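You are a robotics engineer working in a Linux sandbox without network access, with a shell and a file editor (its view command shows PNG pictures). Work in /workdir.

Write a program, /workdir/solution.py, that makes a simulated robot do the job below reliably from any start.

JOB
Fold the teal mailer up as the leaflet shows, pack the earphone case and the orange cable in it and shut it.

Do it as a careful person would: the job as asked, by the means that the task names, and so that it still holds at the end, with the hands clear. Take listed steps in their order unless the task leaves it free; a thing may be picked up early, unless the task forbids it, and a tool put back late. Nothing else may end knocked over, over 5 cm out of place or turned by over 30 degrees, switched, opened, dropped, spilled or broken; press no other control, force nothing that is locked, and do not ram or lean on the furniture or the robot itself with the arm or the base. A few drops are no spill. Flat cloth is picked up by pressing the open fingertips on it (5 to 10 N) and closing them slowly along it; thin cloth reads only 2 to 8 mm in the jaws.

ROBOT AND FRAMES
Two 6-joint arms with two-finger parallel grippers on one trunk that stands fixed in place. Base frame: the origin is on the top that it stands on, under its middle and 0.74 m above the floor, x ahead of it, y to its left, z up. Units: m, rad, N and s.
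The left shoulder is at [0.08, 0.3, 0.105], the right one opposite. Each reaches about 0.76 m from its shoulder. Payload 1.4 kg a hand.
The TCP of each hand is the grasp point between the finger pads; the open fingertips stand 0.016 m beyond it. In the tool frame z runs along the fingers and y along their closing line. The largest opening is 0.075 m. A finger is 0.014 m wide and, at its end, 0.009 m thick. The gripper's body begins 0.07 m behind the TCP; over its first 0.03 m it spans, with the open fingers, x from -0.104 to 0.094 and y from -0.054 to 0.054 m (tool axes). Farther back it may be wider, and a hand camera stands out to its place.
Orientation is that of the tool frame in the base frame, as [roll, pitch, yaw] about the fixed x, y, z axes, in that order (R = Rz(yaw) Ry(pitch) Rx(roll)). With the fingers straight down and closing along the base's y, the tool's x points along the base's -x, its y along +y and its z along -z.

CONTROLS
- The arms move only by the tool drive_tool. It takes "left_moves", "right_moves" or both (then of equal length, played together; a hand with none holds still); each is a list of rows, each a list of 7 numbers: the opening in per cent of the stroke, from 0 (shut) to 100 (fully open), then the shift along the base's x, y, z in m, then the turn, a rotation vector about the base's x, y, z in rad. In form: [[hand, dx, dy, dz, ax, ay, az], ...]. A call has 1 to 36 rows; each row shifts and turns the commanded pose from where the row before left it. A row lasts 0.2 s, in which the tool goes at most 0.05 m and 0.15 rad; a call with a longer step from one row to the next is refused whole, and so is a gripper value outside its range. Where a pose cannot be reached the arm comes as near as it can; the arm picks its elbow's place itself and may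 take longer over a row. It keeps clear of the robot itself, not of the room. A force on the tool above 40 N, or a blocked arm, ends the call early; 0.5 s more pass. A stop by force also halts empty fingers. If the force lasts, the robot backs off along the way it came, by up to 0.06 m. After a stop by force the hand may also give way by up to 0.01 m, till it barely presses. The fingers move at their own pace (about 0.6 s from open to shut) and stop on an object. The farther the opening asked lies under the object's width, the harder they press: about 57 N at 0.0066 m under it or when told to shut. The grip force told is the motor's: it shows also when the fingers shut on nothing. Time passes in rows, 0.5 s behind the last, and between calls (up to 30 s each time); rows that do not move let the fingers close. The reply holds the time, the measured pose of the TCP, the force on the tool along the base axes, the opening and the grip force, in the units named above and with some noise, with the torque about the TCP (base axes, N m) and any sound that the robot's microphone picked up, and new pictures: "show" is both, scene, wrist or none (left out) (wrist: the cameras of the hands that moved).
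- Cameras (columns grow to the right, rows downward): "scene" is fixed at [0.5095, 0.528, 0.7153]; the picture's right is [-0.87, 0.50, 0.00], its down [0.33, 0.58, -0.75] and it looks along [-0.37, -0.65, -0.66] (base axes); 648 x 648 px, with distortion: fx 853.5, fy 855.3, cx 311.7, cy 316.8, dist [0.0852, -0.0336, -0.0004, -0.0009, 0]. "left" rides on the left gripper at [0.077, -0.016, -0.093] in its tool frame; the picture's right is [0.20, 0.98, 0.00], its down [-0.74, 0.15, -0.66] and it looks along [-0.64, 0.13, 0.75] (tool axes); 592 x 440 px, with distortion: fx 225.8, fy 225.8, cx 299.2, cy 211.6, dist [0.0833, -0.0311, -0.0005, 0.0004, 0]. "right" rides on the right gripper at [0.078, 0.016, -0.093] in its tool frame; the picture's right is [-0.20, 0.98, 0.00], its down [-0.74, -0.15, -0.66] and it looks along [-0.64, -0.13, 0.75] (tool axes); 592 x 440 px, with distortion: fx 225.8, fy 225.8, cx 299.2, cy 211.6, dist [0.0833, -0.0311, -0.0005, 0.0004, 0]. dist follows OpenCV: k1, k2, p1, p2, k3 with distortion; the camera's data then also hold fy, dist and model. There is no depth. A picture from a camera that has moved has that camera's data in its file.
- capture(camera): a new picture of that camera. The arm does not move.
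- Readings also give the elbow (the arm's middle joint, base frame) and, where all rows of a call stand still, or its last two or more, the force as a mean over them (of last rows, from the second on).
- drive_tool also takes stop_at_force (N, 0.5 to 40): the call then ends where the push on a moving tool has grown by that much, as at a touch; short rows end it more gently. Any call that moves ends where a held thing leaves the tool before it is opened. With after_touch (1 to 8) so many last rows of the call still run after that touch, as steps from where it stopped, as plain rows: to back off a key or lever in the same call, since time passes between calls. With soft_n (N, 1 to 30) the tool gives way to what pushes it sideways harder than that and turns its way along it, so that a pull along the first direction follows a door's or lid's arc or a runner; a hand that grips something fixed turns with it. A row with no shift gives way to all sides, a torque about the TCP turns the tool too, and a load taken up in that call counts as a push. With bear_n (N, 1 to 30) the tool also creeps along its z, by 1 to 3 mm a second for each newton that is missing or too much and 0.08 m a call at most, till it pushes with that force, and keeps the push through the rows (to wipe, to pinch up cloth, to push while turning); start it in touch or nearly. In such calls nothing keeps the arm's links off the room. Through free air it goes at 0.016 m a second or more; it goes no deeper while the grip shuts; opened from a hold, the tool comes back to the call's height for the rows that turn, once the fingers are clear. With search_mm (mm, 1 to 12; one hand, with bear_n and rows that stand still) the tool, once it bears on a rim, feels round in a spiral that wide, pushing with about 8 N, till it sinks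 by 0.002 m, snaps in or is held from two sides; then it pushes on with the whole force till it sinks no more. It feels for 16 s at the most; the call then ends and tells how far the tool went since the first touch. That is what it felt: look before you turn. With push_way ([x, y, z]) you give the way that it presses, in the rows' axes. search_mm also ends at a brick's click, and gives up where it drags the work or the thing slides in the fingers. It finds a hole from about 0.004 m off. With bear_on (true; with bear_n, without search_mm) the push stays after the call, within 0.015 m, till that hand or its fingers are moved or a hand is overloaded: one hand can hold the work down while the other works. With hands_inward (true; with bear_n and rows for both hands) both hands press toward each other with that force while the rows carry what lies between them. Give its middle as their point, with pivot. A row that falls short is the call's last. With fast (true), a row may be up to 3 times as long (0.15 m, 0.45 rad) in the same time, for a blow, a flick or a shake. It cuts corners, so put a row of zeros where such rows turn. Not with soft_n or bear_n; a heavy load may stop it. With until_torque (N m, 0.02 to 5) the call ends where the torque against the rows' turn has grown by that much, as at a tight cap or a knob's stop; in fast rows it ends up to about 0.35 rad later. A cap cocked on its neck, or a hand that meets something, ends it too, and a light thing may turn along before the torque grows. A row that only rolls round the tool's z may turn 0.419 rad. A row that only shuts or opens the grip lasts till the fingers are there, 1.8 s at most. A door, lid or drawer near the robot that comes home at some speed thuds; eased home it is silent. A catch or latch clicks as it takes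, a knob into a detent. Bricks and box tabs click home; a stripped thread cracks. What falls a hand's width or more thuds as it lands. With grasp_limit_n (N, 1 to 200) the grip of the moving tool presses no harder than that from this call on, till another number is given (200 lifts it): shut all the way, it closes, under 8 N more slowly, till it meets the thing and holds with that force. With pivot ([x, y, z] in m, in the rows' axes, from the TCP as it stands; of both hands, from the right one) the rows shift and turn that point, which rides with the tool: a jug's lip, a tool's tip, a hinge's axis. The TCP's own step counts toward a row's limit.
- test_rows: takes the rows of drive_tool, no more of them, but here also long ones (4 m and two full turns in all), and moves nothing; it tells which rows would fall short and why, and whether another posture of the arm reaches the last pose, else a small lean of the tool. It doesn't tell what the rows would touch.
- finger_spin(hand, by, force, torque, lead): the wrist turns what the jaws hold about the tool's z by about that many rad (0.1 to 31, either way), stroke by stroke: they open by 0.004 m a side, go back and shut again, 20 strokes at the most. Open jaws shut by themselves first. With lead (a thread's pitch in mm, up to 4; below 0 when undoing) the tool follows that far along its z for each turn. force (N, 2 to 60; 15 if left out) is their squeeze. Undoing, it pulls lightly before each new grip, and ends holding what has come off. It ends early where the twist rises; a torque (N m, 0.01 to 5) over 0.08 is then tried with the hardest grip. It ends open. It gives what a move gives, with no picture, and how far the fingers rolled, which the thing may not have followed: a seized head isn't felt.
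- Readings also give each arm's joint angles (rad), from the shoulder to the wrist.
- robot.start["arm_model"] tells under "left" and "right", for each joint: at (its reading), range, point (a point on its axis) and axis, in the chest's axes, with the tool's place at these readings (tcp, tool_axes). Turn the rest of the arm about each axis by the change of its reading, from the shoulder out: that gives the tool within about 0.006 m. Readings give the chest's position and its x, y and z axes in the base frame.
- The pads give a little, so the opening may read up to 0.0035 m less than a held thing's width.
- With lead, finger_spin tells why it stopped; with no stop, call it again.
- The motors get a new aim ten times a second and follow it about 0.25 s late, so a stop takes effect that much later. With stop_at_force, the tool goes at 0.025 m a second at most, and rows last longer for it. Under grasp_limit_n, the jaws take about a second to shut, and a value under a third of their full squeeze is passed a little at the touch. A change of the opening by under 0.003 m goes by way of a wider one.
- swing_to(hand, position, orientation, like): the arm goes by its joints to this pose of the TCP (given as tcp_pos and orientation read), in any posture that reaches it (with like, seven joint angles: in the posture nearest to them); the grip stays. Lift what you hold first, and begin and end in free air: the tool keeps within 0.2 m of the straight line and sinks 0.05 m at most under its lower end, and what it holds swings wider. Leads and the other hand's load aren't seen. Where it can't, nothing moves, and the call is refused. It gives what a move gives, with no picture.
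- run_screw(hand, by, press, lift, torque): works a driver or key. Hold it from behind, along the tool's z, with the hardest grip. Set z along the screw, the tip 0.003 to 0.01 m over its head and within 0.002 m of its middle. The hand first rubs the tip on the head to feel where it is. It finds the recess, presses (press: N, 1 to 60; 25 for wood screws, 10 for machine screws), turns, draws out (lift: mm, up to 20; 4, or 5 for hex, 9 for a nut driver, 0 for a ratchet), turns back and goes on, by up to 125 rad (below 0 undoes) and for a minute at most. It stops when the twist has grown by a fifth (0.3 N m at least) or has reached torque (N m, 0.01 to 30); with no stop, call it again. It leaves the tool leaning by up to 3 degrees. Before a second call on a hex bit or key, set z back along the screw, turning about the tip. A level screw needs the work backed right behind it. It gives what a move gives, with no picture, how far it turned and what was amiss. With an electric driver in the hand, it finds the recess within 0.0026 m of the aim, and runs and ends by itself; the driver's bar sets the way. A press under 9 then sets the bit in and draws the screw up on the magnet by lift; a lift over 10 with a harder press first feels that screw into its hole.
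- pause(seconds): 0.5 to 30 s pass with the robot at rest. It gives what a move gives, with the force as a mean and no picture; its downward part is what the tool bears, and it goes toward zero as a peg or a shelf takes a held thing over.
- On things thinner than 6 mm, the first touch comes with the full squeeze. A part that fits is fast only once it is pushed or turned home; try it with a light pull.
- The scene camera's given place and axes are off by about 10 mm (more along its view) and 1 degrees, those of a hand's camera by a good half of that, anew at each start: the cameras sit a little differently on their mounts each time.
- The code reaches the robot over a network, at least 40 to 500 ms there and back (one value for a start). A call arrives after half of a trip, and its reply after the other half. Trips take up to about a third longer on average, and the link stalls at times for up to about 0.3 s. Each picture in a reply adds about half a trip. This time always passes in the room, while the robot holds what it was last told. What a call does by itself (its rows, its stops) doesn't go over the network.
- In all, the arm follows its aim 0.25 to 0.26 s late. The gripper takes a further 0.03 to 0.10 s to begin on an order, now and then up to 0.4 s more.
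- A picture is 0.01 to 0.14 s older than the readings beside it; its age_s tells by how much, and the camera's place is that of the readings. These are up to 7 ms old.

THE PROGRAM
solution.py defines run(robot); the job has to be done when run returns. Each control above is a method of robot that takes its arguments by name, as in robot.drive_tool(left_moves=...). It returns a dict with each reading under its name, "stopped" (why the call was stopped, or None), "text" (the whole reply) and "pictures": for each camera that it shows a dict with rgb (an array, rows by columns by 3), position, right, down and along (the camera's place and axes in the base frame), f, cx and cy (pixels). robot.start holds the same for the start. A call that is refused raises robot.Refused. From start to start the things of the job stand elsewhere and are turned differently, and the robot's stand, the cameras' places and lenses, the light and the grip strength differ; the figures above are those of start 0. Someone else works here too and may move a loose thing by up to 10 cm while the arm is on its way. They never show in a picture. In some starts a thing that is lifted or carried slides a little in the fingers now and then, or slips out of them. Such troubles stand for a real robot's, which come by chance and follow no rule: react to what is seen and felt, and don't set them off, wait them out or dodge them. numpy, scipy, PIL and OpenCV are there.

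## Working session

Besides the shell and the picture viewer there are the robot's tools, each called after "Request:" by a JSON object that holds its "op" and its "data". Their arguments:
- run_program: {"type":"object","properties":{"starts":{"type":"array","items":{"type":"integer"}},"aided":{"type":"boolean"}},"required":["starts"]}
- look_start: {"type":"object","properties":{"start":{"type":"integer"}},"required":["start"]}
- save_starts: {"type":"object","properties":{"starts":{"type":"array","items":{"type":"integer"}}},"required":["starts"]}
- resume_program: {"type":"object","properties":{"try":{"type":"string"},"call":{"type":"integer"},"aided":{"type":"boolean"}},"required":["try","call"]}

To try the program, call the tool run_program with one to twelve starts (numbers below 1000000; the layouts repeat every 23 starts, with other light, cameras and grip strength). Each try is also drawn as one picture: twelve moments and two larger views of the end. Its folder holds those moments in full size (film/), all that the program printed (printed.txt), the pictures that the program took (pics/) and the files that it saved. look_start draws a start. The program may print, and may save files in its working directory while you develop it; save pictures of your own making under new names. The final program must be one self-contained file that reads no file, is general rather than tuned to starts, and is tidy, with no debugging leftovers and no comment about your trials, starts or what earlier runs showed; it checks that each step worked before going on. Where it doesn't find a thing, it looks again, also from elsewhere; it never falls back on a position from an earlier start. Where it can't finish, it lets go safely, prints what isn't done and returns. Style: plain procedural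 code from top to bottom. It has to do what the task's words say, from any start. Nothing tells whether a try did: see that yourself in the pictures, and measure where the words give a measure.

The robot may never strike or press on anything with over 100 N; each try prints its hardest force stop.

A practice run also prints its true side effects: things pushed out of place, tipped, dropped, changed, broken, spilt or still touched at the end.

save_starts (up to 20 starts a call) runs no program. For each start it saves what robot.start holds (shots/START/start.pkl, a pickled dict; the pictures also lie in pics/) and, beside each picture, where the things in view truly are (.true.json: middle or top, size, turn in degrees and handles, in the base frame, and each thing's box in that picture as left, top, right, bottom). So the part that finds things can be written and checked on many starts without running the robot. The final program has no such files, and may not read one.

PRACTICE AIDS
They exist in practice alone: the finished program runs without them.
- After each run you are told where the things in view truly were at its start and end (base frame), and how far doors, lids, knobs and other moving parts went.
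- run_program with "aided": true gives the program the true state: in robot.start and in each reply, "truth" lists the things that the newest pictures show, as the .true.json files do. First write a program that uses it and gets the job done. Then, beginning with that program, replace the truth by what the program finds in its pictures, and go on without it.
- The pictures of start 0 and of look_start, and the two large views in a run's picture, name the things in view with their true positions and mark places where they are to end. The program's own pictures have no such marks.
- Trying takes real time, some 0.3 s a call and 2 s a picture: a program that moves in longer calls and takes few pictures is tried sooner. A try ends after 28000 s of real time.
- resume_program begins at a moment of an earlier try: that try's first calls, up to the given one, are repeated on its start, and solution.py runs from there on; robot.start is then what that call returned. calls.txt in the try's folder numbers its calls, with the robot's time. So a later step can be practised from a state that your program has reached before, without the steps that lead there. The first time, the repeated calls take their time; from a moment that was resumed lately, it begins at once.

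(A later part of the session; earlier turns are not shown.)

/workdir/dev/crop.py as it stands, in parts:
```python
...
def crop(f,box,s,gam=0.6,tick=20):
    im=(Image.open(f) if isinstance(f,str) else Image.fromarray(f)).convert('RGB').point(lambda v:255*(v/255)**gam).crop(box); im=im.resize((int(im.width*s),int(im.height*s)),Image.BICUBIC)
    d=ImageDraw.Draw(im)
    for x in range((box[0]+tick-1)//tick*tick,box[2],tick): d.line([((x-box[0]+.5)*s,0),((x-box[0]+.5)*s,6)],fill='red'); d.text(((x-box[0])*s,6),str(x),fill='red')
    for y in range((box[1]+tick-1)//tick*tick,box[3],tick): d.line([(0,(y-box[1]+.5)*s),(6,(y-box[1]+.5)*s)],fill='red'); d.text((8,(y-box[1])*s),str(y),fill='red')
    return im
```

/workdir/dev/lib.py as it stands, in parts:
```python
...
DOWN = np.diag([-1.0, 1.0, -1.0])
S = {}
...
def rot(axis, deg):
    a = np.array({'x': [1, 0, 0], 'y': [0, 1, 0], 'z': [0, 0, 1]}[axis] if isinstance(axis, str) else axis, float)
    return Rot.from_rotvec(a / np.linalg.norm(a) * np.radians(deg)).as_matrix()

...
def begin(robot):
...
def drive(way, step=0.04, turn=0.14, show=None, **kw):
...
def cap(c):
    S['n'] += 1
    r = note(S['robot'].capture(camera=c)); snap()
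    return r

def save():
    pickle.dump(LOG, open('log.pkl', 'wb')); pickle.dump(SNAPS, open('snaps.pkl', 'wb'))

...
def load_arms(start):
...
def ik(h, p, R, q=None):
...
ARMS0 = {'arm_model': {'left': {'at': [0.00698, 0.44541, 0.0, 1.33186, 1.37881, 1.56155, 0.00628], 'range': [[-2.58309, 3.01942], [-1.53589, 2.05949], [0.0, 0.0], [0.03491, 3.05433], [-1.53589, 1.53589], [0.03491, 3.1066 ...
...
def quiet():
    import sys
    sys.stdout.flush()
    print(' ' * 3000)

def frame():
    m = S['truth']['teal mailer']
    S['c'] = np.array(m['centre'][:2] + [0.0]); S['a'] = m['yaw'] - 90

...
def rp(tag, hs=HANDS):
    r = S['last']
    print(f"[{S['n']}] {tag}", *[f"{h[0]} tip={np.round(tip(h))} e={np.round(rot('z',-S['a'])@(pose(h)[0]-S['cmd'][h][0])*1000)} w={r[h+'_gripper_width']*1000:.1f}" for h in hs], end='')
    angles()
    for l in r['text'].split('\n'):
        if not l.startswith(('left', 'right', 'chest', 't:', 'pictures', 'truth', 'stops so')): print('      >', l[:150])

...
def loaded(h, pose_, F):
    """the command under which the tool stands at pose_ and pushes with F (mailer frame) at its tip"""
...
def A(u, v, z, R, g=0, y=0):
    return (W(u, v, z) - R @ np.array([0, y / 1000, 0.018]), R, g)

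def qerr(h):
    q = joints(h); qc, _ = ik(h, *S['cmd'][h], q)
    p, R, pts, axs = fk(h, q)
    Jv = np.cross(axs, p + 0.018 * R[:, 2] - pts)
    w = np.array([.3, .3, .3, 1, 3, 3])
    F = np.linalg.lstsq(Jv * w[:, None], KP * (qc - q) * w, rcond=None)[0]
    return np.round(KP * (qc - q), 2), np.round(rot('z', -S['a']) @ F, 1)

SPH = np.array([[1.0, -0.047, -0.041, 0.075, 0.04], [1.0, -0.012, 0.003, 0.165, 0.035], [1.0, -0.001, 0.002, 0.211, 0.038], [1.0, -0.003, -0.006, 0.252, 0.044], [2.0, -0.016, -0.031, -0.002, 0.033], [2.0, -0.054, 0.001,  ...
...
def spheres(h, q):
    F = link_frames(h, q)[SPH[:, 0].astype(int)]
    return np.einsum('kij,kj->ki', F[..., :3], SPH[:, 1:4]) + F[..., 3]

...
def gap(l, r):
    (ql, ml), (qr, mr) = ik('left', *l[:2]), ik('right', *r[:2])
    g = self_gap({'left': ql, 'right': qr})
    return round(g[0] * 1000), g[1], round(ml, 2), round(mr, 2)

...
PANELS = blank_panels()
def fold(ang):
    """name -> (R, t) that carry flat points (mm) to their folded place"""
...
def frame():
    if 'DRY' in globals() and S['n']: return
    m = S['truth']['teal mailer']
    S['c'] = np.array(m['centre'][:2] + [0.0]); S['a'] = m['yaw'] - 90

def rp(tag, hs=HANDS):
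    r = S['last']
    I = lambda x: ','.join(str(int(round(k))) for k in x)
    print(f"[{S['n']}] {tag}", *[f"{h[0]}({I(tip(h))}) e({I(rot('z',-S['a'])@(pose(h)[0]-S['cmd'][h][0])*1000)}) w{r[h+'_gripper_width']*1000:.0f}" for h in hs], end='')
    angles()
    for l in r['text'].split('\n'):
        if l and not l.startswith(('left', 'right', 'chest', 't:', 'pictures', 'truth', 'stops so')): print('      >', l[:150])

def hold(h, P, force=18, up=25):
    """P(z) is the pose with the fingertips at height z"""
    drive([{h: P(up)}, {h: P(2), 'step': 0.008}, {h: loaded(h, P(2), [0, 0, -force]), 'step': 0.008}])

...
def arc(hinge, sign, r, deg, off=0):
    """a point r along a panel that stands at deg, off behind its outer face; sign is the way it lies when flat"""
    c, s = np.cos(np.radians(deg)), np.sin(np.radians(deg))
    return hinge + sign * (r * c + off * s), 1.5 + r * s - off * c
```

```bash
cd /workdir; cat dev/p1.py dev/p2.py dev/mk.sh dev/dry.py dev/sheet.py dev/pr.sh; cat dev/e9.py
```

```text
def run(robot):
    begin(robot); frame()
    drive([{'right':(np.array([0.35,-0.35,0.12]),ori(-10),0),'left':(np.array([0.35,0.3,0.12]),ori(0),0)}])
    both=lambda u,v,z:{'left':T(u,v,z,0),'right':T(u,-v,z,0)}
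    drive([both(82,168,25)]); rp('up')
    drive([both(82,168,-3)],step=0.008); rp('down')
    drive([both(82,132,-3)],step=0.01); rp('squeeze')
    c0,a0=S['c'],S['a']
    for f in (.33,.66,1):
        S['c']=c0+(np.array([0.357,0.0,0])-c0)*f; S['a']=a0*(1-f)
        drive([both(82,132,-3)],step=0.01); rp('pull')
    drive([both(82,170,-3),both(82,170,40)],step=0.02); rp('off'); frame()
    cap('scene')
    save(); quiet()

def lid_up():
    P=lambda z:T(98,60,z,-30,15)
    U=lambda u,v,z,roll=0:T(u,v,z,0,-roll,65,100,-37)
    drive([{'left':P(25),'right':T(-90,-150,70,0,0,30,100,-37)},{'right':U(-150,-148,40,10)},{'right':U(-160,-145,14,10)}]); rp('ready')
    drive([{'left':P(-23)}],step=0.006); rp('press',['left'])
    drive([{'right':U(-168,-105,14,10)}],step=0.02); rp('under',['right'])
    drive([{'left':P(25)}],step=0.006); rp('release')
    H=lambda z:T(-15,25,z,-50,15,0,65)
    drive([{'left':H(45)}]); hold('left',H); rp('hold')
    for b in (20,40,55,65):
        u,z=arc(-56.5,-1,110,b,0)
        drive([{'right':U(u,-100,z,b)}],step=0.02); rp('lift',['right'])
    cap('scene')
    u,z=arc(-56.5,-1,110,28,8)
    drive([{'right':U(u,-100,z,28)},{'right':U(u,-150,z,28)},{'right':U(u+60,-200,z+20,20)}],step=0.02); rp('back',['right'])
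    unhold('left',H,60)

def front_wall():
    frame()
    U=lambda u,v,z:T(u,v,z,0,0,-65,100,37)
    H=lambda z:T(-28,-15,z,30,10,20,0)
    drive([{'left':T(60,170,60,-10,5,-30,100,37),'right':T(-20,-130,80,20,10,30,0)},{'left':U(95,165,10),'right':H(45)}]); hold('right',H); rp('hold')
    drive([{'left':U(97,160,-35)},{'left':U(97,72,-35)}],step=0.025); rp('under',['left']); cap('left')
    for f in (0,25,50,75,100,125,150,172,190):
        u,z=arc(56.5,1,42,f,5)
        drive([{'left':U(u,72,z)}],step=0.015); rp('fold %d'%f,['left'])
    cap('left')
    drive([{'left':U(*np.insert(arc(56.5,1,42,f,8),1,72))} for f in (150,120,90,70)]+[{'left':U(90,170,60)}],step=0.02); rp('back')
    unhold('right',H,60)

def run(robot):
    begin(robot)
    lid_up(); front_wall(); cap('scene')
    save(); quiet()
#!/bin/bash
# R=run:call dev/mk.sh files
cd /workdir; cat dev/lib.py "$@" > solution.py
if [ -n "$R" ]; then python3 - "$R" >> solution.py <<'P'
import sys,glob,pickle,base64
r,c=sys.argv[1].split(':')
d=glob.glob(f'/workdir/runs/{r}*')[0]
print('\nRESUME = %r'%base64.b64encode(pickle.dumps(pickle.load(open(d+'/snaps.pkl','rb'))[int(c)])).decode())
P
fi
python3 -m py_compile solution.py
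"""kinematic dry run of solution.py: python3 dev/dry.py START"""
import sys,json,os,pickle,numpy as np,importlib.util,io,contextlib
from scipy.spatial.transform import Rotation as Rot
sys.path.insert(0,'/workdir/dev')
spec=importlib.util.spec_from_file_location('sol','/workdir/solution.py'); sol=importlib.util.module_from_spec(spec); spec.loader.exec_module(sol)
s=sys.argv[1]
class Fake:
    Refused=ValueError
    def __init__(o):
        o.start=pickle.load(open(f'/workdir/shots/{s}/start.pkl','rb'))
        o.start['truth']=json.load(open(f'/workdir/shots/{s}/pics/000_scene.true.json'))['things']
        o.r={k:v for k,v in o.start.items() if k!='truth'}; o.p=None; o.n=0
    def init(o):
        if o.p is None:
            o.p={h:[np.array(x) for x in sol.S['cmd'][h]] for h in sol.HANDS}; o.q={h:sol.ik(h,*o.p[h])[0] for h in sol.HANDS}; o.g=dict(sol.S['grip'])
    def out(o):
        o.init()
        for h in sol.HANDS:
            o.r[h+'_tcp_pos']=list(o.p[h][0]); o.r[h+'_orientation']=list(Rot.from_matrix(o.p[h][1]).as_euler('xyz')); q=o.q[h]; o.r[h+'_joint angles']=[q[0],q[1],0,*q[2:]]; o.r[h+'_gripper_width']=o.g[h]*0.00075
        return dict(o.r,text='')
    def drive_tool(o,left_moves=None,right_moves=None,**kw):
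        o.init(); M={'left':left_moves,'right':right_moves}; worst={}; col=(9,'')
        for i in range(len(left_moves or right_moves)):
            for h in M:
                if M[h]:
                    r=M[h][i]; o.g[h]=r[0]; o.p[h]=[o.p[h][0]+r[1:4],Rot.from_rotvec(r[4:]).as_matrix()@o.p[h][1]]
                    q,m=sol.ik(h,*o.p[h],o.q[h])
                    if m>-9: o.q[h]=q
                    if m<worst.get(h,(0.04,))[0]: worst[h]=(m,i,np.round(q,2))
            if hasattr(sol,'self_gap'):
                c=sol.self_gap(o.q,o.g)
                if c[0]<col[0]: col=(*c,i)
        for h,w in worst.items(): print('DRY call',sol.S['n'],h,'margin %.2f row %d'%w[:2],w[2],file=sys.stderr)
        if col[0]<0.004: print('DRY call',sol.S['n'],'gap %.3f %s row %d'%col,file=sys.stderr)
        return o.out()
    def pause(o,**k): return o.out()
    def capture(o,camera): return {'stopped':None,'text':'','pictures':o.start['pictures']}
    def test_rows(o,**k): return {'text':'every row is in reach'}
os.chdir('/tmp'); sol.DRY=True
with contextlib.redirect_stdout(io.StringIO()): sol.run(Fake())
print('dry ok')
#!/usr/bin/env python3
"""sheet.py [run] pattern... -> /tmp/a.png ; env S=scale C=cols CROP=l,t,r,b"""
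import sys,glob,os
from PIL import Image,ImageDraw
runs=sorted(glob.glob('/workdir/runs/*'),key=lambda p:int(os.path.basename(p).split('_')[0]))
a=sys.argv[1:]
run=runs[-1]
if a and a[0].startswith('@'): run=[r for r in runs if os.path.basename(r).startswith(a[0][1:])][-1]; a=a[1:]
fs=[]
for p in a: fs+=sorted(glob.glob(f'{run}/pics/{p}.png')) or sorted(glob.glob(f'{run}/{p}.png'))
s=float(os.environ.get('S',1)); c=int(os.environ.get('C',3))
ims=[Image.open(f).convert('RGB') for f in fs]
if 'CROP' in os.environ: ims=[i.crop(tuple(map(int,os.environ['CROP'].split(',')))) if ('scene' in f or 'film' in f or 'ALL' in os.environ) else i for i,f in zip(ims,fs)]
ims=[i.resize((int(i.width*s),int(i.height*s)),Image.LANCZOS) for i in ims]
if 'FLIP' in os.environ: ims=[i.rotate(180) if ('left' in f or 'right' in f) else i for i,f in zip(ims,fs)]
w=max(i.width for i in ims);h=max(i.height for i in ims); c=min(c,len(ims))
W=Image.new('RGB',(w*c,h*((len(ims)+c-1)//c)))
for k,(i,f) in enumerate(zip(ims,fs)):
    ImageDraw.Draw(i).text((3,3),os.path.basename(f)[:-4],fill=(255,255,0)); W.paste(i,(k%c*w,k//c*h))
W.save('/tmp/a.png'); print(run,len(fs),W.size)
#!/bin/bash
d=$(ls -d /workdir/runs/${1}* | sort -V | tail -1); echo $d; grep -v '^ *$' $d/printed.txt | cut -c1-${W:-220}

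def run(robot):
    begin(robot)
    def F(): print('        F',qerr('left')[1])
    L=lambda v,z:T(88,v,z,-10,5,-15)
    drive([{'left':L(130,75)},{'left':L(60,75)},{'left':L(70,35)}])
    for way in [[(110,30)],[(125,12)],[(128,0)],[(125,-8)],[(122,-18)],[(118,-28)]]:
        drive([{'left':L(*w)} for w in way],step=0.012); rp('push',['left']); F()
        drive([{'left':L(112,20)},{'left':L(75,40)}],step=0.015); rp('   off',['left'])
    R=aim([0,-0.77,-0.64],[-1,0,0])
    L2=lambda v,z:A(90,v,z,R)
    drive([{'left':L(100,80)},{'left':L2(185,50)},{'left':L2(180,-50)},{'left':L2(120,-50)}]); rp('under',['left'])
    for v,z in [(112,0),(95,30),(150,0),(80,30),(150,20)]:
        drive([{'left':L2(v,z)}],step=0.015); rp('move',['left'])
    L=lambda u,v,z:T(u,v,z,-60,0,0)
    drive([{'left':L(100,170,90)},{'left':L(-80,160,60)},{'left':L(-75,160,-2),'step':0.01}])
    for u in (-60,-50,-40,-30,-20):
        drive([{'left':L(u,160,-2)}],step=0.01); rp('shove'); F()
    save(); quiet()
```

View /workdir/start0/pics/000_scene.png

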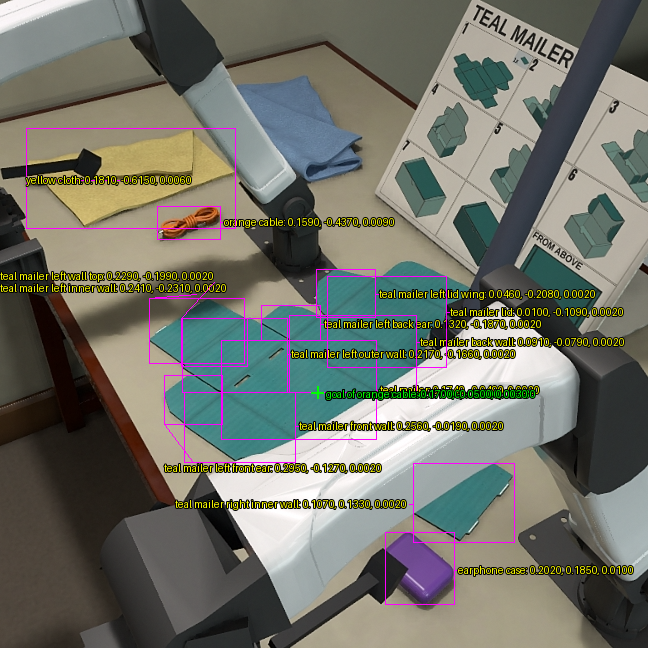

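```bash
cd /workdir; ls runs/023_start16 runs/023_start16/pics runs/023_start16/film; dev/pr.sh 023; ls shots shots/16 shots/16/pics; python3 -c "
import json
d=json.load(open('shots/16/pics/000_scene.true.json'))
print(d.keys())
for t in d['things']: print(t)
"
```

```text
runs/023_start16:
calls.txt
film
film.png
log.pkl
pics
printed.txt
snaps.pkl
solution.py

runs/023_start16/film:
00_13s.png
01_20s.png
02_28s.png
03_32s.png
04_37s.png
05_43s.png
06_43s.png
07_48s.png
08_54s.png
09_59s.png
10_59s.png
11_59s.png

runs/023_start16/pics:
025_scene.json
025_scene.png
033_left.json
033_left.png
045_left.json
045_left.png
049_scene.json
049_scene.png
/workdir/runs/023_start16
[9] ready l(99,61,25) e(1,1,0) w0 r(-154,-129,48) e(0,1,1) w75   [355, 0, 2] 90.0 0 EFl=-2
[10] press l(100,60,-16) e(2,0,7) w0   [357, 0, 7] 90.0 13 EFl=-2
[11] under r(-161,-89,48) e(1,0,1) w75   [357, 0, 7] 90.0 13 EFl=-2
[12] release l(98,62,19) e(0,1,-6) w0 r(-161,-89,48) e(1,0,1) w75   [356, 0, 5] 90.0 9 EFl=-2
[14] hold l(-15,24,0) e(28,-29,41) w48 r(-161,-90,48) e(1,0,1) w75   [356, 0, 2] 90.0 0 B=8 EFl=-2 L=3 Wr=11
[15] lift r(-153,-86,62) e(-5,-2,-8) w75   [356, 0, 2] 90.0 0 B=11 EFl=-2 L=4 Wr=22
[16] lift r(-130,-85,89) e(-10,0,-8) w75   [356, 0, 2] 90.0 0 B=24 EFl=-2 L=8 Wr=26
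[17] lift r(-105,-85,105) e(-12,0,-6) w75   [356, 0, 2] 90.0 0 B=38 EFl=-2 L=9 Wr=26
[18] lift r(-86,-84,111) e(-13,1,-4) w75   [356, 0, 2] 90.0 0 B=47 EFl=-2 L=9 Wr=26
[20] back r(-89,-182,97) e(-3,2,0) w75   [356, 0, 2] 90.0 0 B=17 EFl=-2 Wr=11
[23] hold l(92,147,45) e(-2,-2,2) w75 r(-28,-17,0) e(14,33,45) w0   [356, 0, 2] 90.0 0 B=17 EFl=-2 Wr=11
[24] under l(98,55,-2) e(1,-1,-1) w75   [356, 0, 2] 90.0 0 B=17 EFl=-2 Wr=11
[26] fold 0 l(97,56,23) e(-2,-1,-7) w75   [356, 0, 2] 90.0 0 B=17 EFl=18 F=2 Wr=11
[27] fold 25 l(96,58,32) e(-1,1,-16) w75   [356, 0, 2] 90.0 0 B=17 EFl=28 F=5 Wr=11
[28] fold 50 l(92,60,47) e(5,3,-17) w75   [355, 0, 7] 90.0 6 B=17 EFl=29 F=6 Wr=11
[29] fold 75 l(86,62,57) e(13,5,-17) w75   [355, 0, 11] 90.0 10 B=17 EFl=29 F=7 Or=2 Wr=11
[30] fold 100 l(76,65,59) e(21,8,-18) w75   [353, 1, 12] 91.0 11 B=16 EFl=31 F=7 Ol=2 Or=2 Wr=11
[31] fold 125 l(60,69,52) e(22,12,-19) w75   [351, 2, 11] 92.0 10 B=15 EFl=31 F=4 Ol=2 Or=2 Wr=11
[32] fold 150 l(52,71,46) e(27,14,-13) w75   [350, 2, 8] 93.0 7 B=15 EFl=31 F=3 Or=2 Wr=11
[33] fold 172 l(45,71,33) e(27,14,-12) w75   [346, 1, 3] 95.0 2 B=16 EFl=32 F=6 Wr=11
[34] fold 190 l(44,69,27) e(28,12,-5) w75   [345, 1, 2] 95.0 0 B=16 EFl=34 F=5 Wr=11
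[36] back l(89,152,93) e(-1,-3,0) w75 r(-32,-19,0) e(10,31,44) w0   [352, -3, 2] 91.0 0 B=14 EFl=18
shots:
0
1
10
11
12
13
14
15
16
17
18
19
2
20
21
22
3
4
5
6
7
8
9

shots/16:
pics
start.pkl

shots/16/pics:
000_left.json
000_left.png
000_left.true.json
000_right.json
000_right.png
000_right.true.json
000_scene.json
000_scene.png
000_scene.true.json
dict_keys(['time_s', 'things'])
{'name': 'teal mailer', 'centre': [0.182, -0.076, 0.002], 'size': [0.186, 0.113, 0.003], 'yaw': 77.0, 'tilt': 0, 'foot_top_z': [0.0, 0.003], 'box': [254, 297, 370, 368]}
{'name': 'earphone case', 'centre': [0.148, 0.215, 0.01], 'size': [0.062, 0.046, 0.02], 'yaw': 98.0, 'tilt': 0, 'foot_top_z': [0.0, 0.02], 'box': [448, 249, 490, 284]}
{'name': 'teal mailer inside', 'top': [0.179, -0.075, 0.003], 'size': [0.142, 0.086], 'yaw': 77.0}
{'name': 'orange cable', 'centre': [0.228, -0.438, 0.009], 'size': [0.102, 0.029, 0.019], 'yaw': 178.0, 'tilt': 0, 'foot_top_z': [0.0, 0.019], 'box': [88, 389, 112, 448]}
{'name': 'yellow cloth', 'centre': [0.181, -0.615, 0.006], 'corners': [[0.04, -0.533, 0.003], [0.048, -0.66, 0.005], [0.31, -0.7, 0.016], [0.289, -0.511, 0.003]], 'top_z': 0.019, 'box': [-28, 328, 62, 505]}
{'name': 'teal mailer right inner wall', 'centre': [0.226, 0.113, 0.002], 'handles': [[0.231, 0.136, 0.002]], 'moves': 'turns', 'axis': [0.97, -0.22, 0.0], 'pivot': [0.219, 0.083, 0.002], 'now': 0.0, 'shut_open': [90.0, 0.0], 'box': [405, 296, 450, 357]}
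{'name': 'blue towel', 'centre': [-0.093, -0.617, 0.01], 'corners': [[-0.207, -0.741, 0.016], [0.0, -0.747, 0.011], [-0.042, -0.456, 0.02], [-0.142, -0.451, 0.015]], 'top_z': 0.029, 'box': [-28, 207, 59, 280]}
{'name': 'teal mailer right wall top', 'centre': [0.218, 0.08, 0.002], 'moves': 'turns', 'axis': [0.97, -0.22, 0.0], 'pivot': [0.217, 0.077, 0.002], 'now': 0.0, 'shut_open': [90.0, 0.0], 'box': [401, 296, 412, 357]}
{'name': 'teal mailer left inner wall', 'centre': [0.139, -0.265, 0.002], 'handles': [[0.134, -0.288, 0.002]], 'moves': 'turns', 'axis': [-0.97, 0.22, 0.0], 'pivot': [0.146, -0.235, 0.002], 'now': 0.0, 'shut_open': [90.0, 0.0], 'box': [174, 308, 214, 370]}
{'name': 'teal mailer right front ear', 'centre': [0.292, 0.017, 0.002], 'handles': [[0.293, 0.037, 0.002]], 'moves': 'turns', 'axis': [0.97, -0.22, 0.0], 'pivot': [0.289, -0.008, 0.002], 'now': -0.0, 'shut_open': [90.0, 0.0], 'box': [368, 361, 403, 397]}
{'name': 'teal mailer right outer wall', 'centre': [0.21, 0.046, 0.002], 'moves': 'turns', 'axis': [0.97, -0.22, 0.0], 'pivot': [0.203, 0.015, 0.002], 'now': -0.0, 'shut_open': [90.0, 0.0], 'box': [364, 294, 409, 362]}
{'name': 'teal mailer left wall top', 'centre': [0.147, -0.232, 0.002], 'moves': 'turns', 'axis': [-0.97, 0.22, 0.0], 'pivot': [0.148, -0.228, 0.002], 'now': 0.0, 'shut_open': [90.0, 0.0], 'box': [212, 308, 217, 369]}
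{'name': 'teal mailer left front ear', 'centre': [0.241, -0.207, 0.002], 'handles': [[0.233, -0.225, 0.002]], 'moves': 'turns', 'axis': [-0.97, 0.22, 0.0], 'pivot': [0.249, -0.183, 0.002], 'now': -0.0, 'shut_open': [90.0, 0.0], 'box': [226, 370, 260, 404]}
{'name': 'teal mailer left outer wall', 'centre': [0.155, -0.198, 0.002], 'moves': 'turns', 'axis': [-0.97, 0.22, 0.0], 'pivot': [0.162, -0.167, 0.002], 'now': -0.0, 'shut_open': [90.0, 0.0], 'box': [216, 304, 256, 372]}
{'name': 'teal mailer right back ear', 'centre': [0.123, 0.056, 0.002], 'handles': [[0.132, 0.074, 0.002]], 'moves': 'turns', 'axis': [0.97, -0.22, 0.0], 'pivot': [0.116, 0.032, 0.002], 'now': 0.0, 'shut_open': [90.0, 0.0], 'box': [359, 264, 392, 296]}
{'name': 'teal mailer left back ear', 'centre': [0.072, -0.169, 0.002], 'handles': [[0.072, -0.188, 0.002]], 'moves': 'turns', 'axis': [-0.97, 0.22, 0.0], 'pivot': [0.076, -0.144, 0.002], 'now': 0.0, 'shut_open': [90.0, 0.0], 'box': [224, 271, 255, 304]}
```

```bash
cd /workdir; S=1 C=2 python3 dev/sheet.py @023 025_scene 049_scene; python3 -c "
import json
d=json.load(open('shots/16/pics/000_scene.true.json'))
for t in d['things'][16:]: print(t)
"; python3 - <<'P'
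from PIL import Image
im=Image.open('/workdir/shots/0/pics/000_scene.png').crop((370,0,648,330)).resize((1112,1320),Image.LANCZOS).save('/tmp/b.png')
P
```

```text
/workdir/runs/023_start16 2 (1296, 648)
```

View /tmp/a.png

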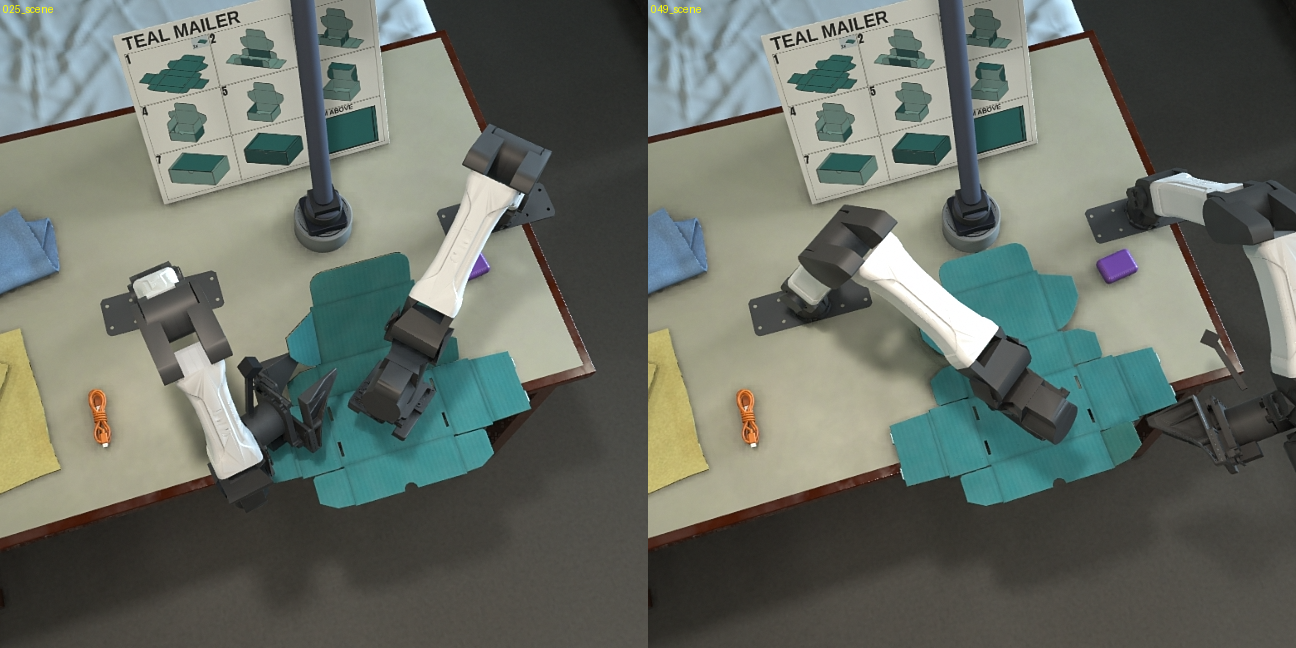

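```bash
cd /workdir; cat > dev/geo.py <<'P'
"""offline clearance tools"""
import sys; sys.path.insert(0,'/workdir/dev')
from lib import *
import lib
load_arms(ARMS0); S['c']=np.array([0.356,0,0]); S['a']=0; S['n']=0
def hand_pts(h,g):
    w=g*0.375; P=[];L=[]
    for s in (1,-1):
        for d in (0,6,12,20,30,40,55,70,86):
            t=min(9+0.29*d,16.5)
            for x in np.linspace(-7-0.78*d,7,2+d//15):
                for y in (0,t): P.append((x,s*(w+y),17-d)); L.append('tip' if d<15 else 'fing')
    for z in (-70,-100):
        for a in np.radians(np.arange(0,360,15)):
            for r in (1,.6): P.append((-47+57*r*np.cos(a),57*r*np.sin(a),z)); L.append('body')
    for y in (-54,54):
        for x in (-74,-40,5): P.append((x,y,-72)); L.append('body')
    sy=-16 if h=='left' else 16
    for x in (62,98):
        for y in (-22,22):
            for z in (-88,-122): P.append((x,sy+y,z+(x-62)*0.2)); L.append('cam')
    P.append((35,0,-115));L.append('cam')
    return np.array(P,float),np.array(L)
def poly_dist(Q,poly):
    poly=np.array(poly,float); a=poly; b=np.roll(poly,-1,0); e=b-a
    d=Q[:,None,:2]-a; t=np.clip((d*e).sum(-1)/(e*e).sum(-1),0,1); dd=np.linalg.norm(d-t[...,None]*e,axis=-1).min(1)
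    y=Q[:,1:2]; cr=((a[:,1]>y)!=(b[:,1]>y))&(Q[:,0:1]<a[:,0]+(y-a[:,1])*e[:,0]/np.where(e[:,1]==0,1e-9,e[:,1]))
    dd[cr.sum(1)%2==1]=0
    return np.hypot(dd,Q[:,2]-1.5)-1.5
def clear(h,ps,ang,edge=0.385,skip=()):
    p,R,g=ps; q,m=ik(h,p,R)
    P,L=hand_pts(h,g); Wd=P@R.T+p*1000; rad=np.zeros(len(P))
    if m>-9:
        sp=spheres(h,q)[:9]*1000; Wd=np.r_[Wd,sp]; rad=np.r_[rad,SPH[:9,4]*1000]; L=np.r_[L,['arm']*9]
    M=(Wd-S['c']*1000)@rot('z',S['a']); out=[]
    k=L!='tip'
    for n,(Rr,t) in fold(ang).items():
        if n in skip: continue
        d=poly_dist((M-t)@Rr,PANELS[n][3])-rad; d[~k]=999; i=d.argmin(); out.append((round(d[i]),n,L[i]))
    dt=np.hypot(np.maximum(Wd[:,0]-edge*1000,0),np.maximum(Wd[:,2],0))+np.minimum(Wd[:,2],0)*(Wd[:,0]<edge*1000)-rad; dt[~k]=999; i=dt.argmin(); out.append((round(dt[i]),'table',L[i]))
    out.sort()
    return round(float(m),2),out
def show(h,ps,ang,n=4,**k):
    m,o=clear(h,ps,ang,**k); return f'm={m} '+' '.join(f'{a}/{b}:{d}' for d,a,b in o[:n])
P
cat >> dev/lib.py <<'P'

def lean(az, tilt, yaw):
    """hand at yaw, then leaned by tilt so that its back goes toward azimuth az (mailer frame)"""
    return rot('z', S['a']) @ rot([-np.sin(np.radians(az)), np.cos(np.radians(az)), 0], tilt) @ rot('z', yaw) @ DOWN
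P
cat > /tmp/t.py <<'P'
import sys; sys.path.insert(0,'/workdir/dev')
from geo import *
for cy in (0,-0.06):
  S['c']=np.array([0.356,cy,0])
  for tilt in (45,55,65,75):
    best=None
    for az in range(90,20,-5):
        ms=[(ik('left',*A(108,30,-12,lean(az,tilt,yaw))[:2])[1],yaw) for yaw in (-150,-120,-90,-60,-30,0,30,60)]
        ok=[y for m,y in ms if m>0.05]
        if ok: best=(az,ok,round(np.degrees(np.arctan2(np.cos(np.radians(tilt)),np.sin(np.radians(tilt))*np.cos(np.radians(az))))))
    print(cy,tilt,best)
P
python3 /tmp/t.py
```

```text
0 45 (60, [-120, 60], 63)
0 55 (65, [-120, -90, 60], 59)
0 65 (70, [-120, -90, -60, 30, 60], 54)
0 75 (75, [-120, -90, -60, -30, 0, 30, 60], 46)
-0.06 45 (60, [-120], 63)
-0.06 55 (65, [-120, -90, 60], 59)
-0.06 65 (65, [-120], 48)
-0.06 75 (65, [-120], 32)
```

```bash
cd /workdir; cat > /tmp/t.py <<'P'
import sys; sys.path.insert(0,'/workdir/dev')
from geo import *
S['c']=np.array([0.325,0,0])
for yaw in (-120,-90,-60,-30,0,30):
  print('yaw',yaw)
  for f,az,tilt,r,off in ((0,68,60,52,24),(30,68,60,52,14),(90,68,58,50,9),(130,72,48,48,9),(172,80,35,48,6)):
    u,z=arc(56.5,1,r,f,off)
    ps=A(u,20,z,lean(az,tilt,yaw))
    H=A(-14,10,2,lean(-115,30,30))
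    print('  ',f,show('left',ps,{'F':f},3),gap(ps,H)[:2])
for yaw in (0,30,60,90): print(yaw,show('right',A(-14,10,2,lean(-115,30,yaw)),{'F':120,'B':17},3))
P
python3 /tmp/t.py
```

```text
yaw -120
   0 m=0.27 F/fing:0 EFl/fing:4 table/body:33 (36, 'L13-R13')
   30 m=0.27 F/fing:1 EFl/fing:15 table/fing:48 (45, 'L13-R13')
   90 m=0.36 F/fing:2 EFl/fing:23 table/cam:39 (5, 'L13-R11')
   130 m=0.55 F/fing:8 EFl/cam:29 Cl/cam:31 (-2, 'L13-R11')
   172 m=0.7 F/fing:14 base/fing:22 table/fing:25 (-5, 'L6-R6')
yaw -90
   0 m=0.46 F/fing:0 EFl/cam:8 table/cam:28 (74, 'L13-R13')
   30 m=0.34 F/fing:0 EFl/cam:7 table/cam:28 (71, 'L14-R13')
   90 m=0.44 F/fing:-1 EFl/cam:22 Cl/cam:36 (31, 'L14-R13')
   130 m=0.68 F/fing:8 EFl/cam:25 Cl/cam:37 (-9, 'L11-R6')
   172 m=0.88 F/fing:17 base/fing:23 table/fing:26 (-2, 'L11-R8')
yaw -60
   0 m=0.38 F/fing:-1 Ol/cam:-1 table/cam:1 (89, 'L10-R13')
   30 m=0.27 F/fing:3 EFl/cam:12 table/cam:26 (88, 'L14-R13')
   90 m=0.39 F/fing:4 EFl/cam:20 Cl/cam:46 (41, 'L14-R13')
   130 m=0.65 F/fing:13 EFl/cam:34 base/fing:43 (5, 'L14-R13')
   172 m=0.85 F/fing:15 base/fing:20 table/fing:23 (-1, 'L14-R13')
yaw -30
   0 m=0.33 F/fing:-1 Ol/cam:7 EFl/cam:9 (92, 'L0-R6')
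   30 m=0.23 F/fing:2 EFl/fing:22 Ol/cam:45 (99, 'L0-R6')
   90 m=0.37 F/fing:8 EFl/fing:29 base/fing:48 (48, 'L14-R13')
   130 m=0.63 F/fing:12 EFl/fing:37 base/fing:43 (16, 'L14-R13')
   172 m=0.84 F/fing:13 base/fing:19 table/fing:22 (-20, 'L10-R11')
yaw 0
   0 m=0.34 F/fing:-1 EFl/fing:5 table/fing:46 (89, 'L16-R13')
   30 m=0.24 F/fing:0 EFl/fing:15 table/fing:49 (81, 'L16-R11')
   90 m=0.39 F/fing:5 EFl/body:23 base/fing:50 (52, 'L14-R13')
   130 m=0.65 F/fing:8 EFl/body:31 base/fing:39 (26, 'L14-R13')
   172 m=0.86 F/fing:13 base/fing:18 table/fing:21 (13, 'L10-R11')
yaw 30
   0 m=0.39 F/fing:-1 EFl/body:3 table/body:41 (79, 'L16-R11')
   30 m=0.3 F/fing:0 EFl/body:5 table/fing:47 (77, 'L16-R11')
   90 m=0.43 F/fing:0 EFl/body:14 base/fing:43 (51, 'L14-R13')
   130 m=0.69 F/fing:7 EFl/body:27 base/fing:35 (34, 'L16-R6')
   172 m=0.9 F/fing:9 base/fing:13 table/fing:16 (17, 'L16-R10')
0 m=0.98 F/fing:1 base/fing:9 table/fing:12
30 m=1.03 F/fing:9 base/fing:10 table/fing:13
60 m=1.03 base/fing:13 F/fing:15 table/fing:16
90 m=0.99 base/fing:11 table/fing:14 B/fing:25
```

```bash
cd /workdir; cat >> dev/lib.py <<'P'

def push_arc(hinge, sign, v, r, deg, off, R, k=0.55, g=0, y=0, fmax=None):
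    """the command that holds a wall at deg with the fingertip"""
    u, z = arc(hinge, sign, r, deg, off)
    f = k * np.radians(0.46 * deg + 5) / (r / 1000) * min(1, deg / 20)
    if fmax is not None: f = fmax
    c, s = np.cos(np.radians(deg)), np.sin(np.radians(deg))
    return A(u, v, z, R, g, y), [-sign * s * f, 0, c * f]
P
cat > dev/p3.py <<'P'

def front_wall():
    frame()
    H=lambda z:A(-14,12,z,lean(-100,30,85))
    def P(f,az,tilt,r,off):
        ps,F=push_arc(56.5,1,35,r,f,off,lean(az,tilt,0)); return loaded('left',ps,F)
    R0=lean(70,60,0)
    drive([{'left':A(120,130,70,lean(70,30,0)),'right':H(60)},{'left':A(140,60,20,R0),'right':H(25)}]); hold('right',H,24); rp('hold')
    drive([{'left':A(135,35,-28,R0)},{'left':A(105,35,-28,R0)}],step=0.02); rp('under',['left'])
    for a in ((0,70,60,50,20),(30,70,60,50,13),(60,70,60,50,9),(90,70,58,50,9),(115,72,54,48,9),(140,75,50,48,8),(160,78,47,48,7),(180,80,45,48,6)):
        drive([{'left':P(*a)}],step=0.012); rp('fold %d'%a[0]); print('       F',qerr('left')[1],qerr('right')[1])
    cap('left')
    B=lambda f,r,off:push_arc(56.5,1,35,r,f,off,lean(78,47,0))[0]
    drive([{'left':B(165,48,9)},{'left':B(140,48,10)},{'left':B(110,48,12)},{'left':B(80,48,14)},{'left':B(75,90,14)}],step=0.015); rp('back')
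    drive([{'right':H(4),'step':0.015},{'right':H(70),'left':A(60,200,100,lean(70,20,0))},{'right':A(0,-150,120,lean(-100,10,60))}]); rp('off')

def run(robot):
    begin(robot)
    front_wall(); cap('scene')
    save(); quiet()
P
R=021:8 dev/mk.sh dev/p3.py; python3 dev/dry.py 16
```

```text
dry okDRY call 9 left margin -9.00 row 10 [0.18 1.24 0.13 1.85 1.1  0.16]
DRY call 11 left margin -9.00 row 0 [0.2  1.33 0.54 1.52 0.54 0.06]
DRY call 13 left margin -0.01 row 4 [0.25 1.3  0.51 1.55 0.49 0.14]
DRY call 14 left margin 0.01 row 0 [0.25 1.24 0.6  1.53 0.49 0.15]
DRY call 22 left margin 0.01 row 12 [0.1  0.65 1.05 1.53 1.23 0.08]
```

```bash
cd /workdir; cat > dev/p3.py <<'P'

def front_wall():
    frame()
    H=lambda z:A(-14,12,z,lean(-100,30,85))
    def P(f,az,tilt,r,off):
        ps,F=push_arc(56.5,1,35,r,f,off,lean(az,tilt,0)); return loaded('left',ps,F)
    R0=lean(88,62,0)
    drive([{'left':A(100,130,70,lean(100,30,0)),'right':H(60)},{'left':A(138,50,20,R0),'right':H(25)}]); hold('right',H,24); rp('hold')
    drive([{'left':A(136,35,-28,R0)},{'left':A(105,35,-28,lean(74,64,0))}],step=0.02); rp('under',['left'])
    for a in ((0,74,64,50,20),(30,75,64,50,13),(60,75,62,50,9),(90,72,58,50,9),(115,72,54,48,9),(140,75,50,48,8),(160,78,47,48,7),(180,80,45,48,6)):
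        drive([{'left':P(*a)}],step=0.012); rp('fold %d'%a[0]); print('       F',qerr('left')[1],qerr('right')[1])
    cap('left')
    B=lambda f,r,off:push_arc(56.5,1,35,r,f,off,lean(80,47,0))[0]
    drive([{'left':B(165,48,9)},{'left':B(140,48,10)},{'left':B(110,48,12)},{'left':B(80,48,14)},{'left':B(75,90,14)}],step=0.015); rp('back')
    drive([{'right':H(4),'step':0.015},{'right':H(70),'left':A(40,200,100,lean(110,20,0))},{'right':A(0,-150,120,lean(-100,10,60))}]); rp('off')

def run(robot):
    begin(robot)
    front_wall(); cap('scene')
    save(); quiet()
P
R=021:8 dev/mk.sh dev/p3.py; python3 dev/dry.py 16
```

```text
dry ok
```

Request:
{"op": "resume_program", "data": {"try": "021_start16", "call": 8, "aided": true}}

```text
start 16: the program ran to its end; ended at 44 s after 15 calls; force stops 0; side effects: none; picture: runs/025_start16/film.png
truly, at the start (base frame, m): teal mailer middle [0.182, -0.076, 0.002], turned 77.0 degrees; earphone case middle [0.148, 0.215, 0.01], turned 98.0 degrees; teal mailer inside top [0.179, -0.075, 0.003], turned 77.0 degrees; orange cable middle [0.228, -0.438, 0.009], turned 178.0 degrees; yellow cloth middle [0.181, -0.615, 0.006]; teal mailer right inner wall middle [0.226, 0.113, 0.002], turned to 0.0 degrees (shut 90.0, open 0.0); blue towel middle [-0.093, -0.617, 0.01]; teal mailer right wall top middle [0.218, 0.08, 0.002], turned to 0.0 degrees (shut 90.0, open 0.0); teal mailer left inner wall middle [0.139, -0.265, 0.002], turned to 0.0 degrees (shut 90.0, open 0.0); teal mailer right front ear middle [0.292, 0.017, 0.002], turned to -0.0 degrees (shut 90.0, open 0.0); teal mailer right outer wall middle [0.21, 0.046, 0.002], turned to -0.0 degrees (shut 90.0, open 0.0); teal mailer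 left wall top middle [0.147, -0.232, 0.002], turned to 0.0 degrees (shut 90.0, open 0.0); teal mailer left front ear middle [0.241, -0.207, 0.002], turned to -0.0 degrees (shut 90.0, open 0.0); teal mailer left outer wall middle [0.155, -0.198, 0.002], turned to -0.0 degrees (shut 90.0, open 0.0); teal mailer right back ear middle [0.123, 0.056, 0.002], turned to 0.0 degrees (shut 90.0, open 0.0); teal mailer left back ear middle [0.072, -0.169, 0.002], turned to 0.0 degrees (shut 90.0, open 0.0)
truly, at the end (base frame, m): teal mailer middle [0.355, 0.0, 0.002], turned 90.0 degrees; earphone case middle [0.148, 0.215, 0.01], turned 98.0 degrees; teal mailer inside top [0.351, 0.0, 0.003], turned 90.0 degrees; orange cable middle [0.228, -0.438, 0.009], turned 178.0 degrees; teal mailer right inner wall middle [0.354, 0.194, 0.002], turned to -0.0 degrees (shut 90.0, open 0.0); teal mailer right front ear middle [0.419, 0.114, 0.031], turned to -10.9 degrees (shut 90.0, open 0.0); teal mailer right wall top middle [0.354, 0.16, 0.002], turned to -0.0 degrees (shut 90.0, open 0.0); teal mailer left front ear middle [0.42, -0.115, 0.031], turned to -10.9 degrees (shut 90.0, open 0.0); teal mailer left wall top middle [0.355, -0.16, 0.002], turned to 0.0 degrees (shut 90.0, open 0.0); teal mailer left outer wall middle [0.355, -0.125, 0.002], turned to 0.0 degrees (shut 90.0, open 0.0); teal mailer right outer wall middle [0.354, 0.125, 0.002], turned to 0.1 degrees (shut 90.0, open 0.0); teal mailer left inner wall middle [0.355, -0.194, 0.002], turned to -0.0 degrees (shut 90.0, open 0.0); teal mailer left back ear middle [0.268, -0.116, 0.002], turned to 0.1 degrees (shut 90.0, open 0.0); teal mailer front wall middle [0.415, 0.0, 0.033], turned to 82.9 degrees (shut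 90.0, open 0.0); teal mailer right back ear middle [0.267, 0.114, 0.002], turned to 0.0 degrees (shut 90.0, open 0.0); teal mailer back wall middle [0.266, -0.001, 0.002], turned to 0.0 degrees (shut 90.0, open 0.0)
truly, parts that move: teal mailer right inner wall turns from 90 (shut) to 0 (open) degrees: 0 at the start, 0 to 0 on the way, -0 at the end; teal mailer right wall top turns from 90 (shut) to 0 (open) degrees: 0 at the start, 0 to 0 on the way, -0 at the end; teal mailer left inner wall turns from 90 (shut) to 0 (open) degrees: 0 at the start, 0 to 0 on the way, -0 at the end; teal mailer right front ear turns from 90 (shut) to 0 (open) degrees: -0 at the start, -27.9 to -0 on the way, -10.9 at the end; teal mailer right outer wall turns from 90 (shut) to 0 (open) degrees: -0 at the start, -0 to 0.1 on the way, 0.1 at the end; teal mailer left wall top turns from 90 (shut) to 0 (open) degrees: 0 at the start, 0 to 0 on the way, 0 at the end; teal mailer left front ear turns from 90 (shut) to 0 (open) degrees: -0 at the start, -27.9 to -0 on the way, -10.9 at the end; teal mailer left outer wall turns from 90 (shut) to 0 (open) degrees: -0 at the start, -0 to -0 on the way, 0 at the end
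```

```bash
cd /workdir; dev/pr.sh
```

```text
/workdir/runs/025_start16
[10] hold l(139,50,21) e(1,0,1) w0 r(-20,2,-8) e(54,63,60) w0   [355, -1, 2] 90.0 0 EFl=-2
[11] under l(120,35,-25) e(14,0,3) w0   [355, -1, 2] 90.0 0 EFl=-2
[12] fold 0 l(120,35,-24) e(13,0,-5) w0 r(-21,3,-7) e(54,64,60) w0   [355, -1, 2] 90.0 0 EFl=-2 F=2
       F [-4.8  2.4  1.4] [ -0.6  -0.1 -22.2]
[13] fold 30 l(109,34,12) e(8,4,-21) w0 r(-21,3,-7) e(54,64,60) w0   [355, 0, 2] 90.0 0 EFl=-2 F=34
       F [-2.9  1.   3.4] [ -0.6  -0.1 -22.2]
[14] fold 60 l(80,34,38) e(9,6,-21) w0 r(-21,3,-7) e(54,64,60) w0   [355, 0, 2] 90.0 0 EFl=-2 F=69
       F [-2.4  0.1  3.2] [ -0.6  -0.1 -22.2]
[15] fold 90 l(55,34,45) e(22,3,-10) w0 r(-21,3,-7) e(54,64,60) w0   [355, 0, 2] 90.0 0 EFl=-2 F=106
       F [-6.2  0.9  1.5] [ -0.6  -0.1 -22.2]
[16] fold 115 l(37,34,35) e(35,-6,3) w0 r(-21,3,-6) e(53,64,61) w0   [355, 0, 2] 90.0 0 EFl=-2 EFr=-2 F=136
       F [-8.6  1.9 -1.5] [ -0.4   0.1 -22.7]
[17] fold 140 l(33,36,29) e(51,-18,31) w0 r(-21,3,-6) e(53,64,61) w0   [354, 0, 2] 90.0 0 EFl=-10 EFr=-10 F=140
       F [-9.9  1.5 -8.1] [ -0.4   0.1 -22.8]
[18] fold 160 l(30,37,24) e(49,-27,56) w0 r(-21,3,-6) e(53,64,61) w0   [354, 0, 2] 90.0 0 EFl=-18 EFr=-18 F=144
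       F [ -7.1  -1.1 -15.1] [ -0.4   0.1 -22.7]
[19] fold 180 l(32,36,21) e(31,-35,79) w0 r(-21,3,-6) e(53,64,61) w0   [354, 0, 2] 90.0 0 EFl=-27 EFr=-27 F=147
       F [ -2.2  -3.8 -21.5] [ -0.5   0.  -22.6]
[21] back l(92,32,84) e(-1,-3,0) w0 r(-21,3,-6) e(53,64,61) w0   [354, 0, 2] 90.0 0 EFl=-11 EFr=-11 F=83
[22] off l(41,197,99) e(2,-3,-1) w0 r(-3,-148,119) e(-3,2,-1) w0   [355, 0, 2] 90.0 0 EFl=-11 EFr=-11 F=83
```

```bash
cd /workdir; cat > /tmp/t.py <<'P'
import sys; sys.path.insert(0,'/workdir/dev')
from geo import *
S['c']=np.array([0.333,0,0])
print('B1')
for hy in (-60,-30,0):
  H=A(-15,0,2,lean(70,30,hy),100); print('H',hy,show('left',H,{'B':105},3))
H=A(-15,0,2,lean(70,30,-30),100)
for b,r,roll,tilt,v,off in ((10,105,10,68,-75,14),(30,85,25,68,-65,10),(45,68,40,68,-62,8),(65,62,55,66,-62,5),(85,58,60,62,-62,3),(105,58,62,60,-62,3)):
    u,z=arc(-56.5,-1,r,b,off)
    ps=A(u,v,z,lean(-92,tilt,-roll),100,-37)
    print('  ',b,round(u),round(z),show('right',ps,{'B':b,'Wr':20,'EBr':20},5),gap(H,ps)[:2])
print('B2')
H=A(5,105,2,lean(90,50,0))
for b in (50,90,120,145): print('H',b,show('left',H,{'B':b,'F':83},4))
for az,yaw in ((-135,45),(-135,-30),(-135,120),(-120,-20),(-150,-45)):
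  print(az,yaw)
  for b,r,tilt in ((55,58,62),(75,56,60),(100,55,55),(125,55,50),(145,55,45)):
    u,z=arc(-56.5,-1,r,b,9)
    ps=A(u,55,z,lean(az,tilt,yaw))
    print('  ',b,show('right',ps,{'B':b,'F':83},3),gap(H,ps)[:2])
P
python3 /tmp/t.py
```

```text
B1
H -60 m=0.74 T/arm:-19 table/fing:-2 B/fing:-1
H -30 m=0.73 T/arm:-6 table/fing:-6 L/body:-1
H 0 m=0.76 table/fing:-8 base/fing:-1 L/cam:1
   10 -162 6 m=0.08 table/fing:-3 Wr/fing:8 EBr/fing:9 L/fing:12 B/fing:21 (138, 'L14-R13')
   30 -135 35 m=0.24 EBr/fing:-1 Wr/fing:1 B/fing:3 L/fing:3 table/fing:21 (119, 'L14-R13')
   45 -110 44 m=0.35 B/fing:-1 EBr/fing:-1 L/fing:1 Wr/fing:1 Cr/body:22 (110, 'L14-R13')
   65 -87 56 m=0.46 B/fing:-1 EBr/fing:-1 L/fing:1 Wr/fing:1 Ir/body:23 (105, 'L14-R14')
   85 -65 59 m=0.49 B/fing:-1 EBr/fing:-1 L/fing:1 Wr/fing:2 T/cam:25 (96, 'L14-R14')
   105 -44 58 m=0.5 Wr/body:-1 B/fing:0 EBr/fing:1 L/fing:1 T/cam:29 (85, 'L13-R14')
B2
H 50 m=0.68 Ol/fing:1 table/fing:4 EFl/fing:6 Il/body:12
H 90 m=0.68 Ol/fing:1 table/fing:4 EFl/fing:6 Il/body:12
H 120 m=0.68 Ol/fing:1 Wl/body:3 table/fing:4 EFl/fing:6
H 145 m=0.68 Ol/fing:1 table/fing:4 EBl/fing:5 EFl/fing:6
-135 45
   55 m=0.5 T/arm:-19 L/fing:-1 table/cam:4 (115, 'L16-R13')
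   75 m=0.58 L/body:-1 T/body:1 B/fing:9 (115, 'L16-R13')
   100 m=0.71 L/fing:5 T/body:12 B/fing:13 (115, 'L10-R13')
   125 m=0.84 B/fing:16 L/fing:16 Wl/fing:38 (92, 'L10-R13')
   145 m=0.95 B/fing:18 L/fing:18 Wl/fing:41 (76, 'L10-R13')
-135 -30
   55 m=0.32 L/arm:-19 T/arm:-17 Wr/arm:-14 (161, 'L16-R14')
   75 m=0.4 T/arm:-17 L/fing:-1 Wr/body:2 (154, 'L14-R14')
   100 m=0.53 L/body:-1 B/fing:6 T/body:11 (141, 'L14-R14')
   125 m=0.66 B/fing:9 L/fing:9 Wr/body:26 (127, 'L14-R14')
   145 m=0.69 B/fing:13 L/fing:13 Wl/fing:41 (117, 'L14-R14')
-135 120
   55 m=0.5 L/fing:-1 T/body:-1 Wr/cam:-1 (105, 'L16-R13')
   75 m=0.56 L/cam:-1 Wr/cam:0 B/fing:13 (92, 'L16-R13')
   100 m=0.66 L/fing:11 Wr/cam:12 B/fing:17 (77, 'L16-R13')
   125 m=0.76 L/fing:19 B/fing:21 Wr/cam:31 (68, 'L16-R13')
   145 m=0.86 B/fing:20 L/fing:23 EBr/cam:41 (66, 'L16-R13')
-120 -20
   55 m=0.32 Wr/arm:-29 L/arm:-14 T/arm:-4 (153, 'L14-R14')
   75 m=0.41 T/arm:-25 L/arm:-17 Wr/arm:-17 (145, 'L14-R14')
   100 m=0.56 B/fing:-1 L/fing:-1 T/arm:0 (133, 'L14-R14')
   125 m=0.7 L/body:-1 B/fing:3 Wr/body:13 (120, 'L14-R14')
   145 m=0.82 L/fing:8 B/fing:9 Wr/body:27 (110, 'L14-R14')
-150 -45
   55 m=0.3 T/arm:-31 L/fing:-1 Wr/body:0 (163, 'L16-R14')
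   75 m=0.34 L/fing:-1 T/body:3 B/fing:10 (148, 'L16-R16')
   100 m=0.37 L/fing:8 B/fing:14 T/body:26 (126, 'L16-R16')
   125 m=0.4 B/fing:16 L/fing:17 Wl/fing:37 (104, 'L16-R16')
   145 m=0.41 B/fing:18 L/fing:19 Wl/fing:39 (88, 'L16-R16')
```

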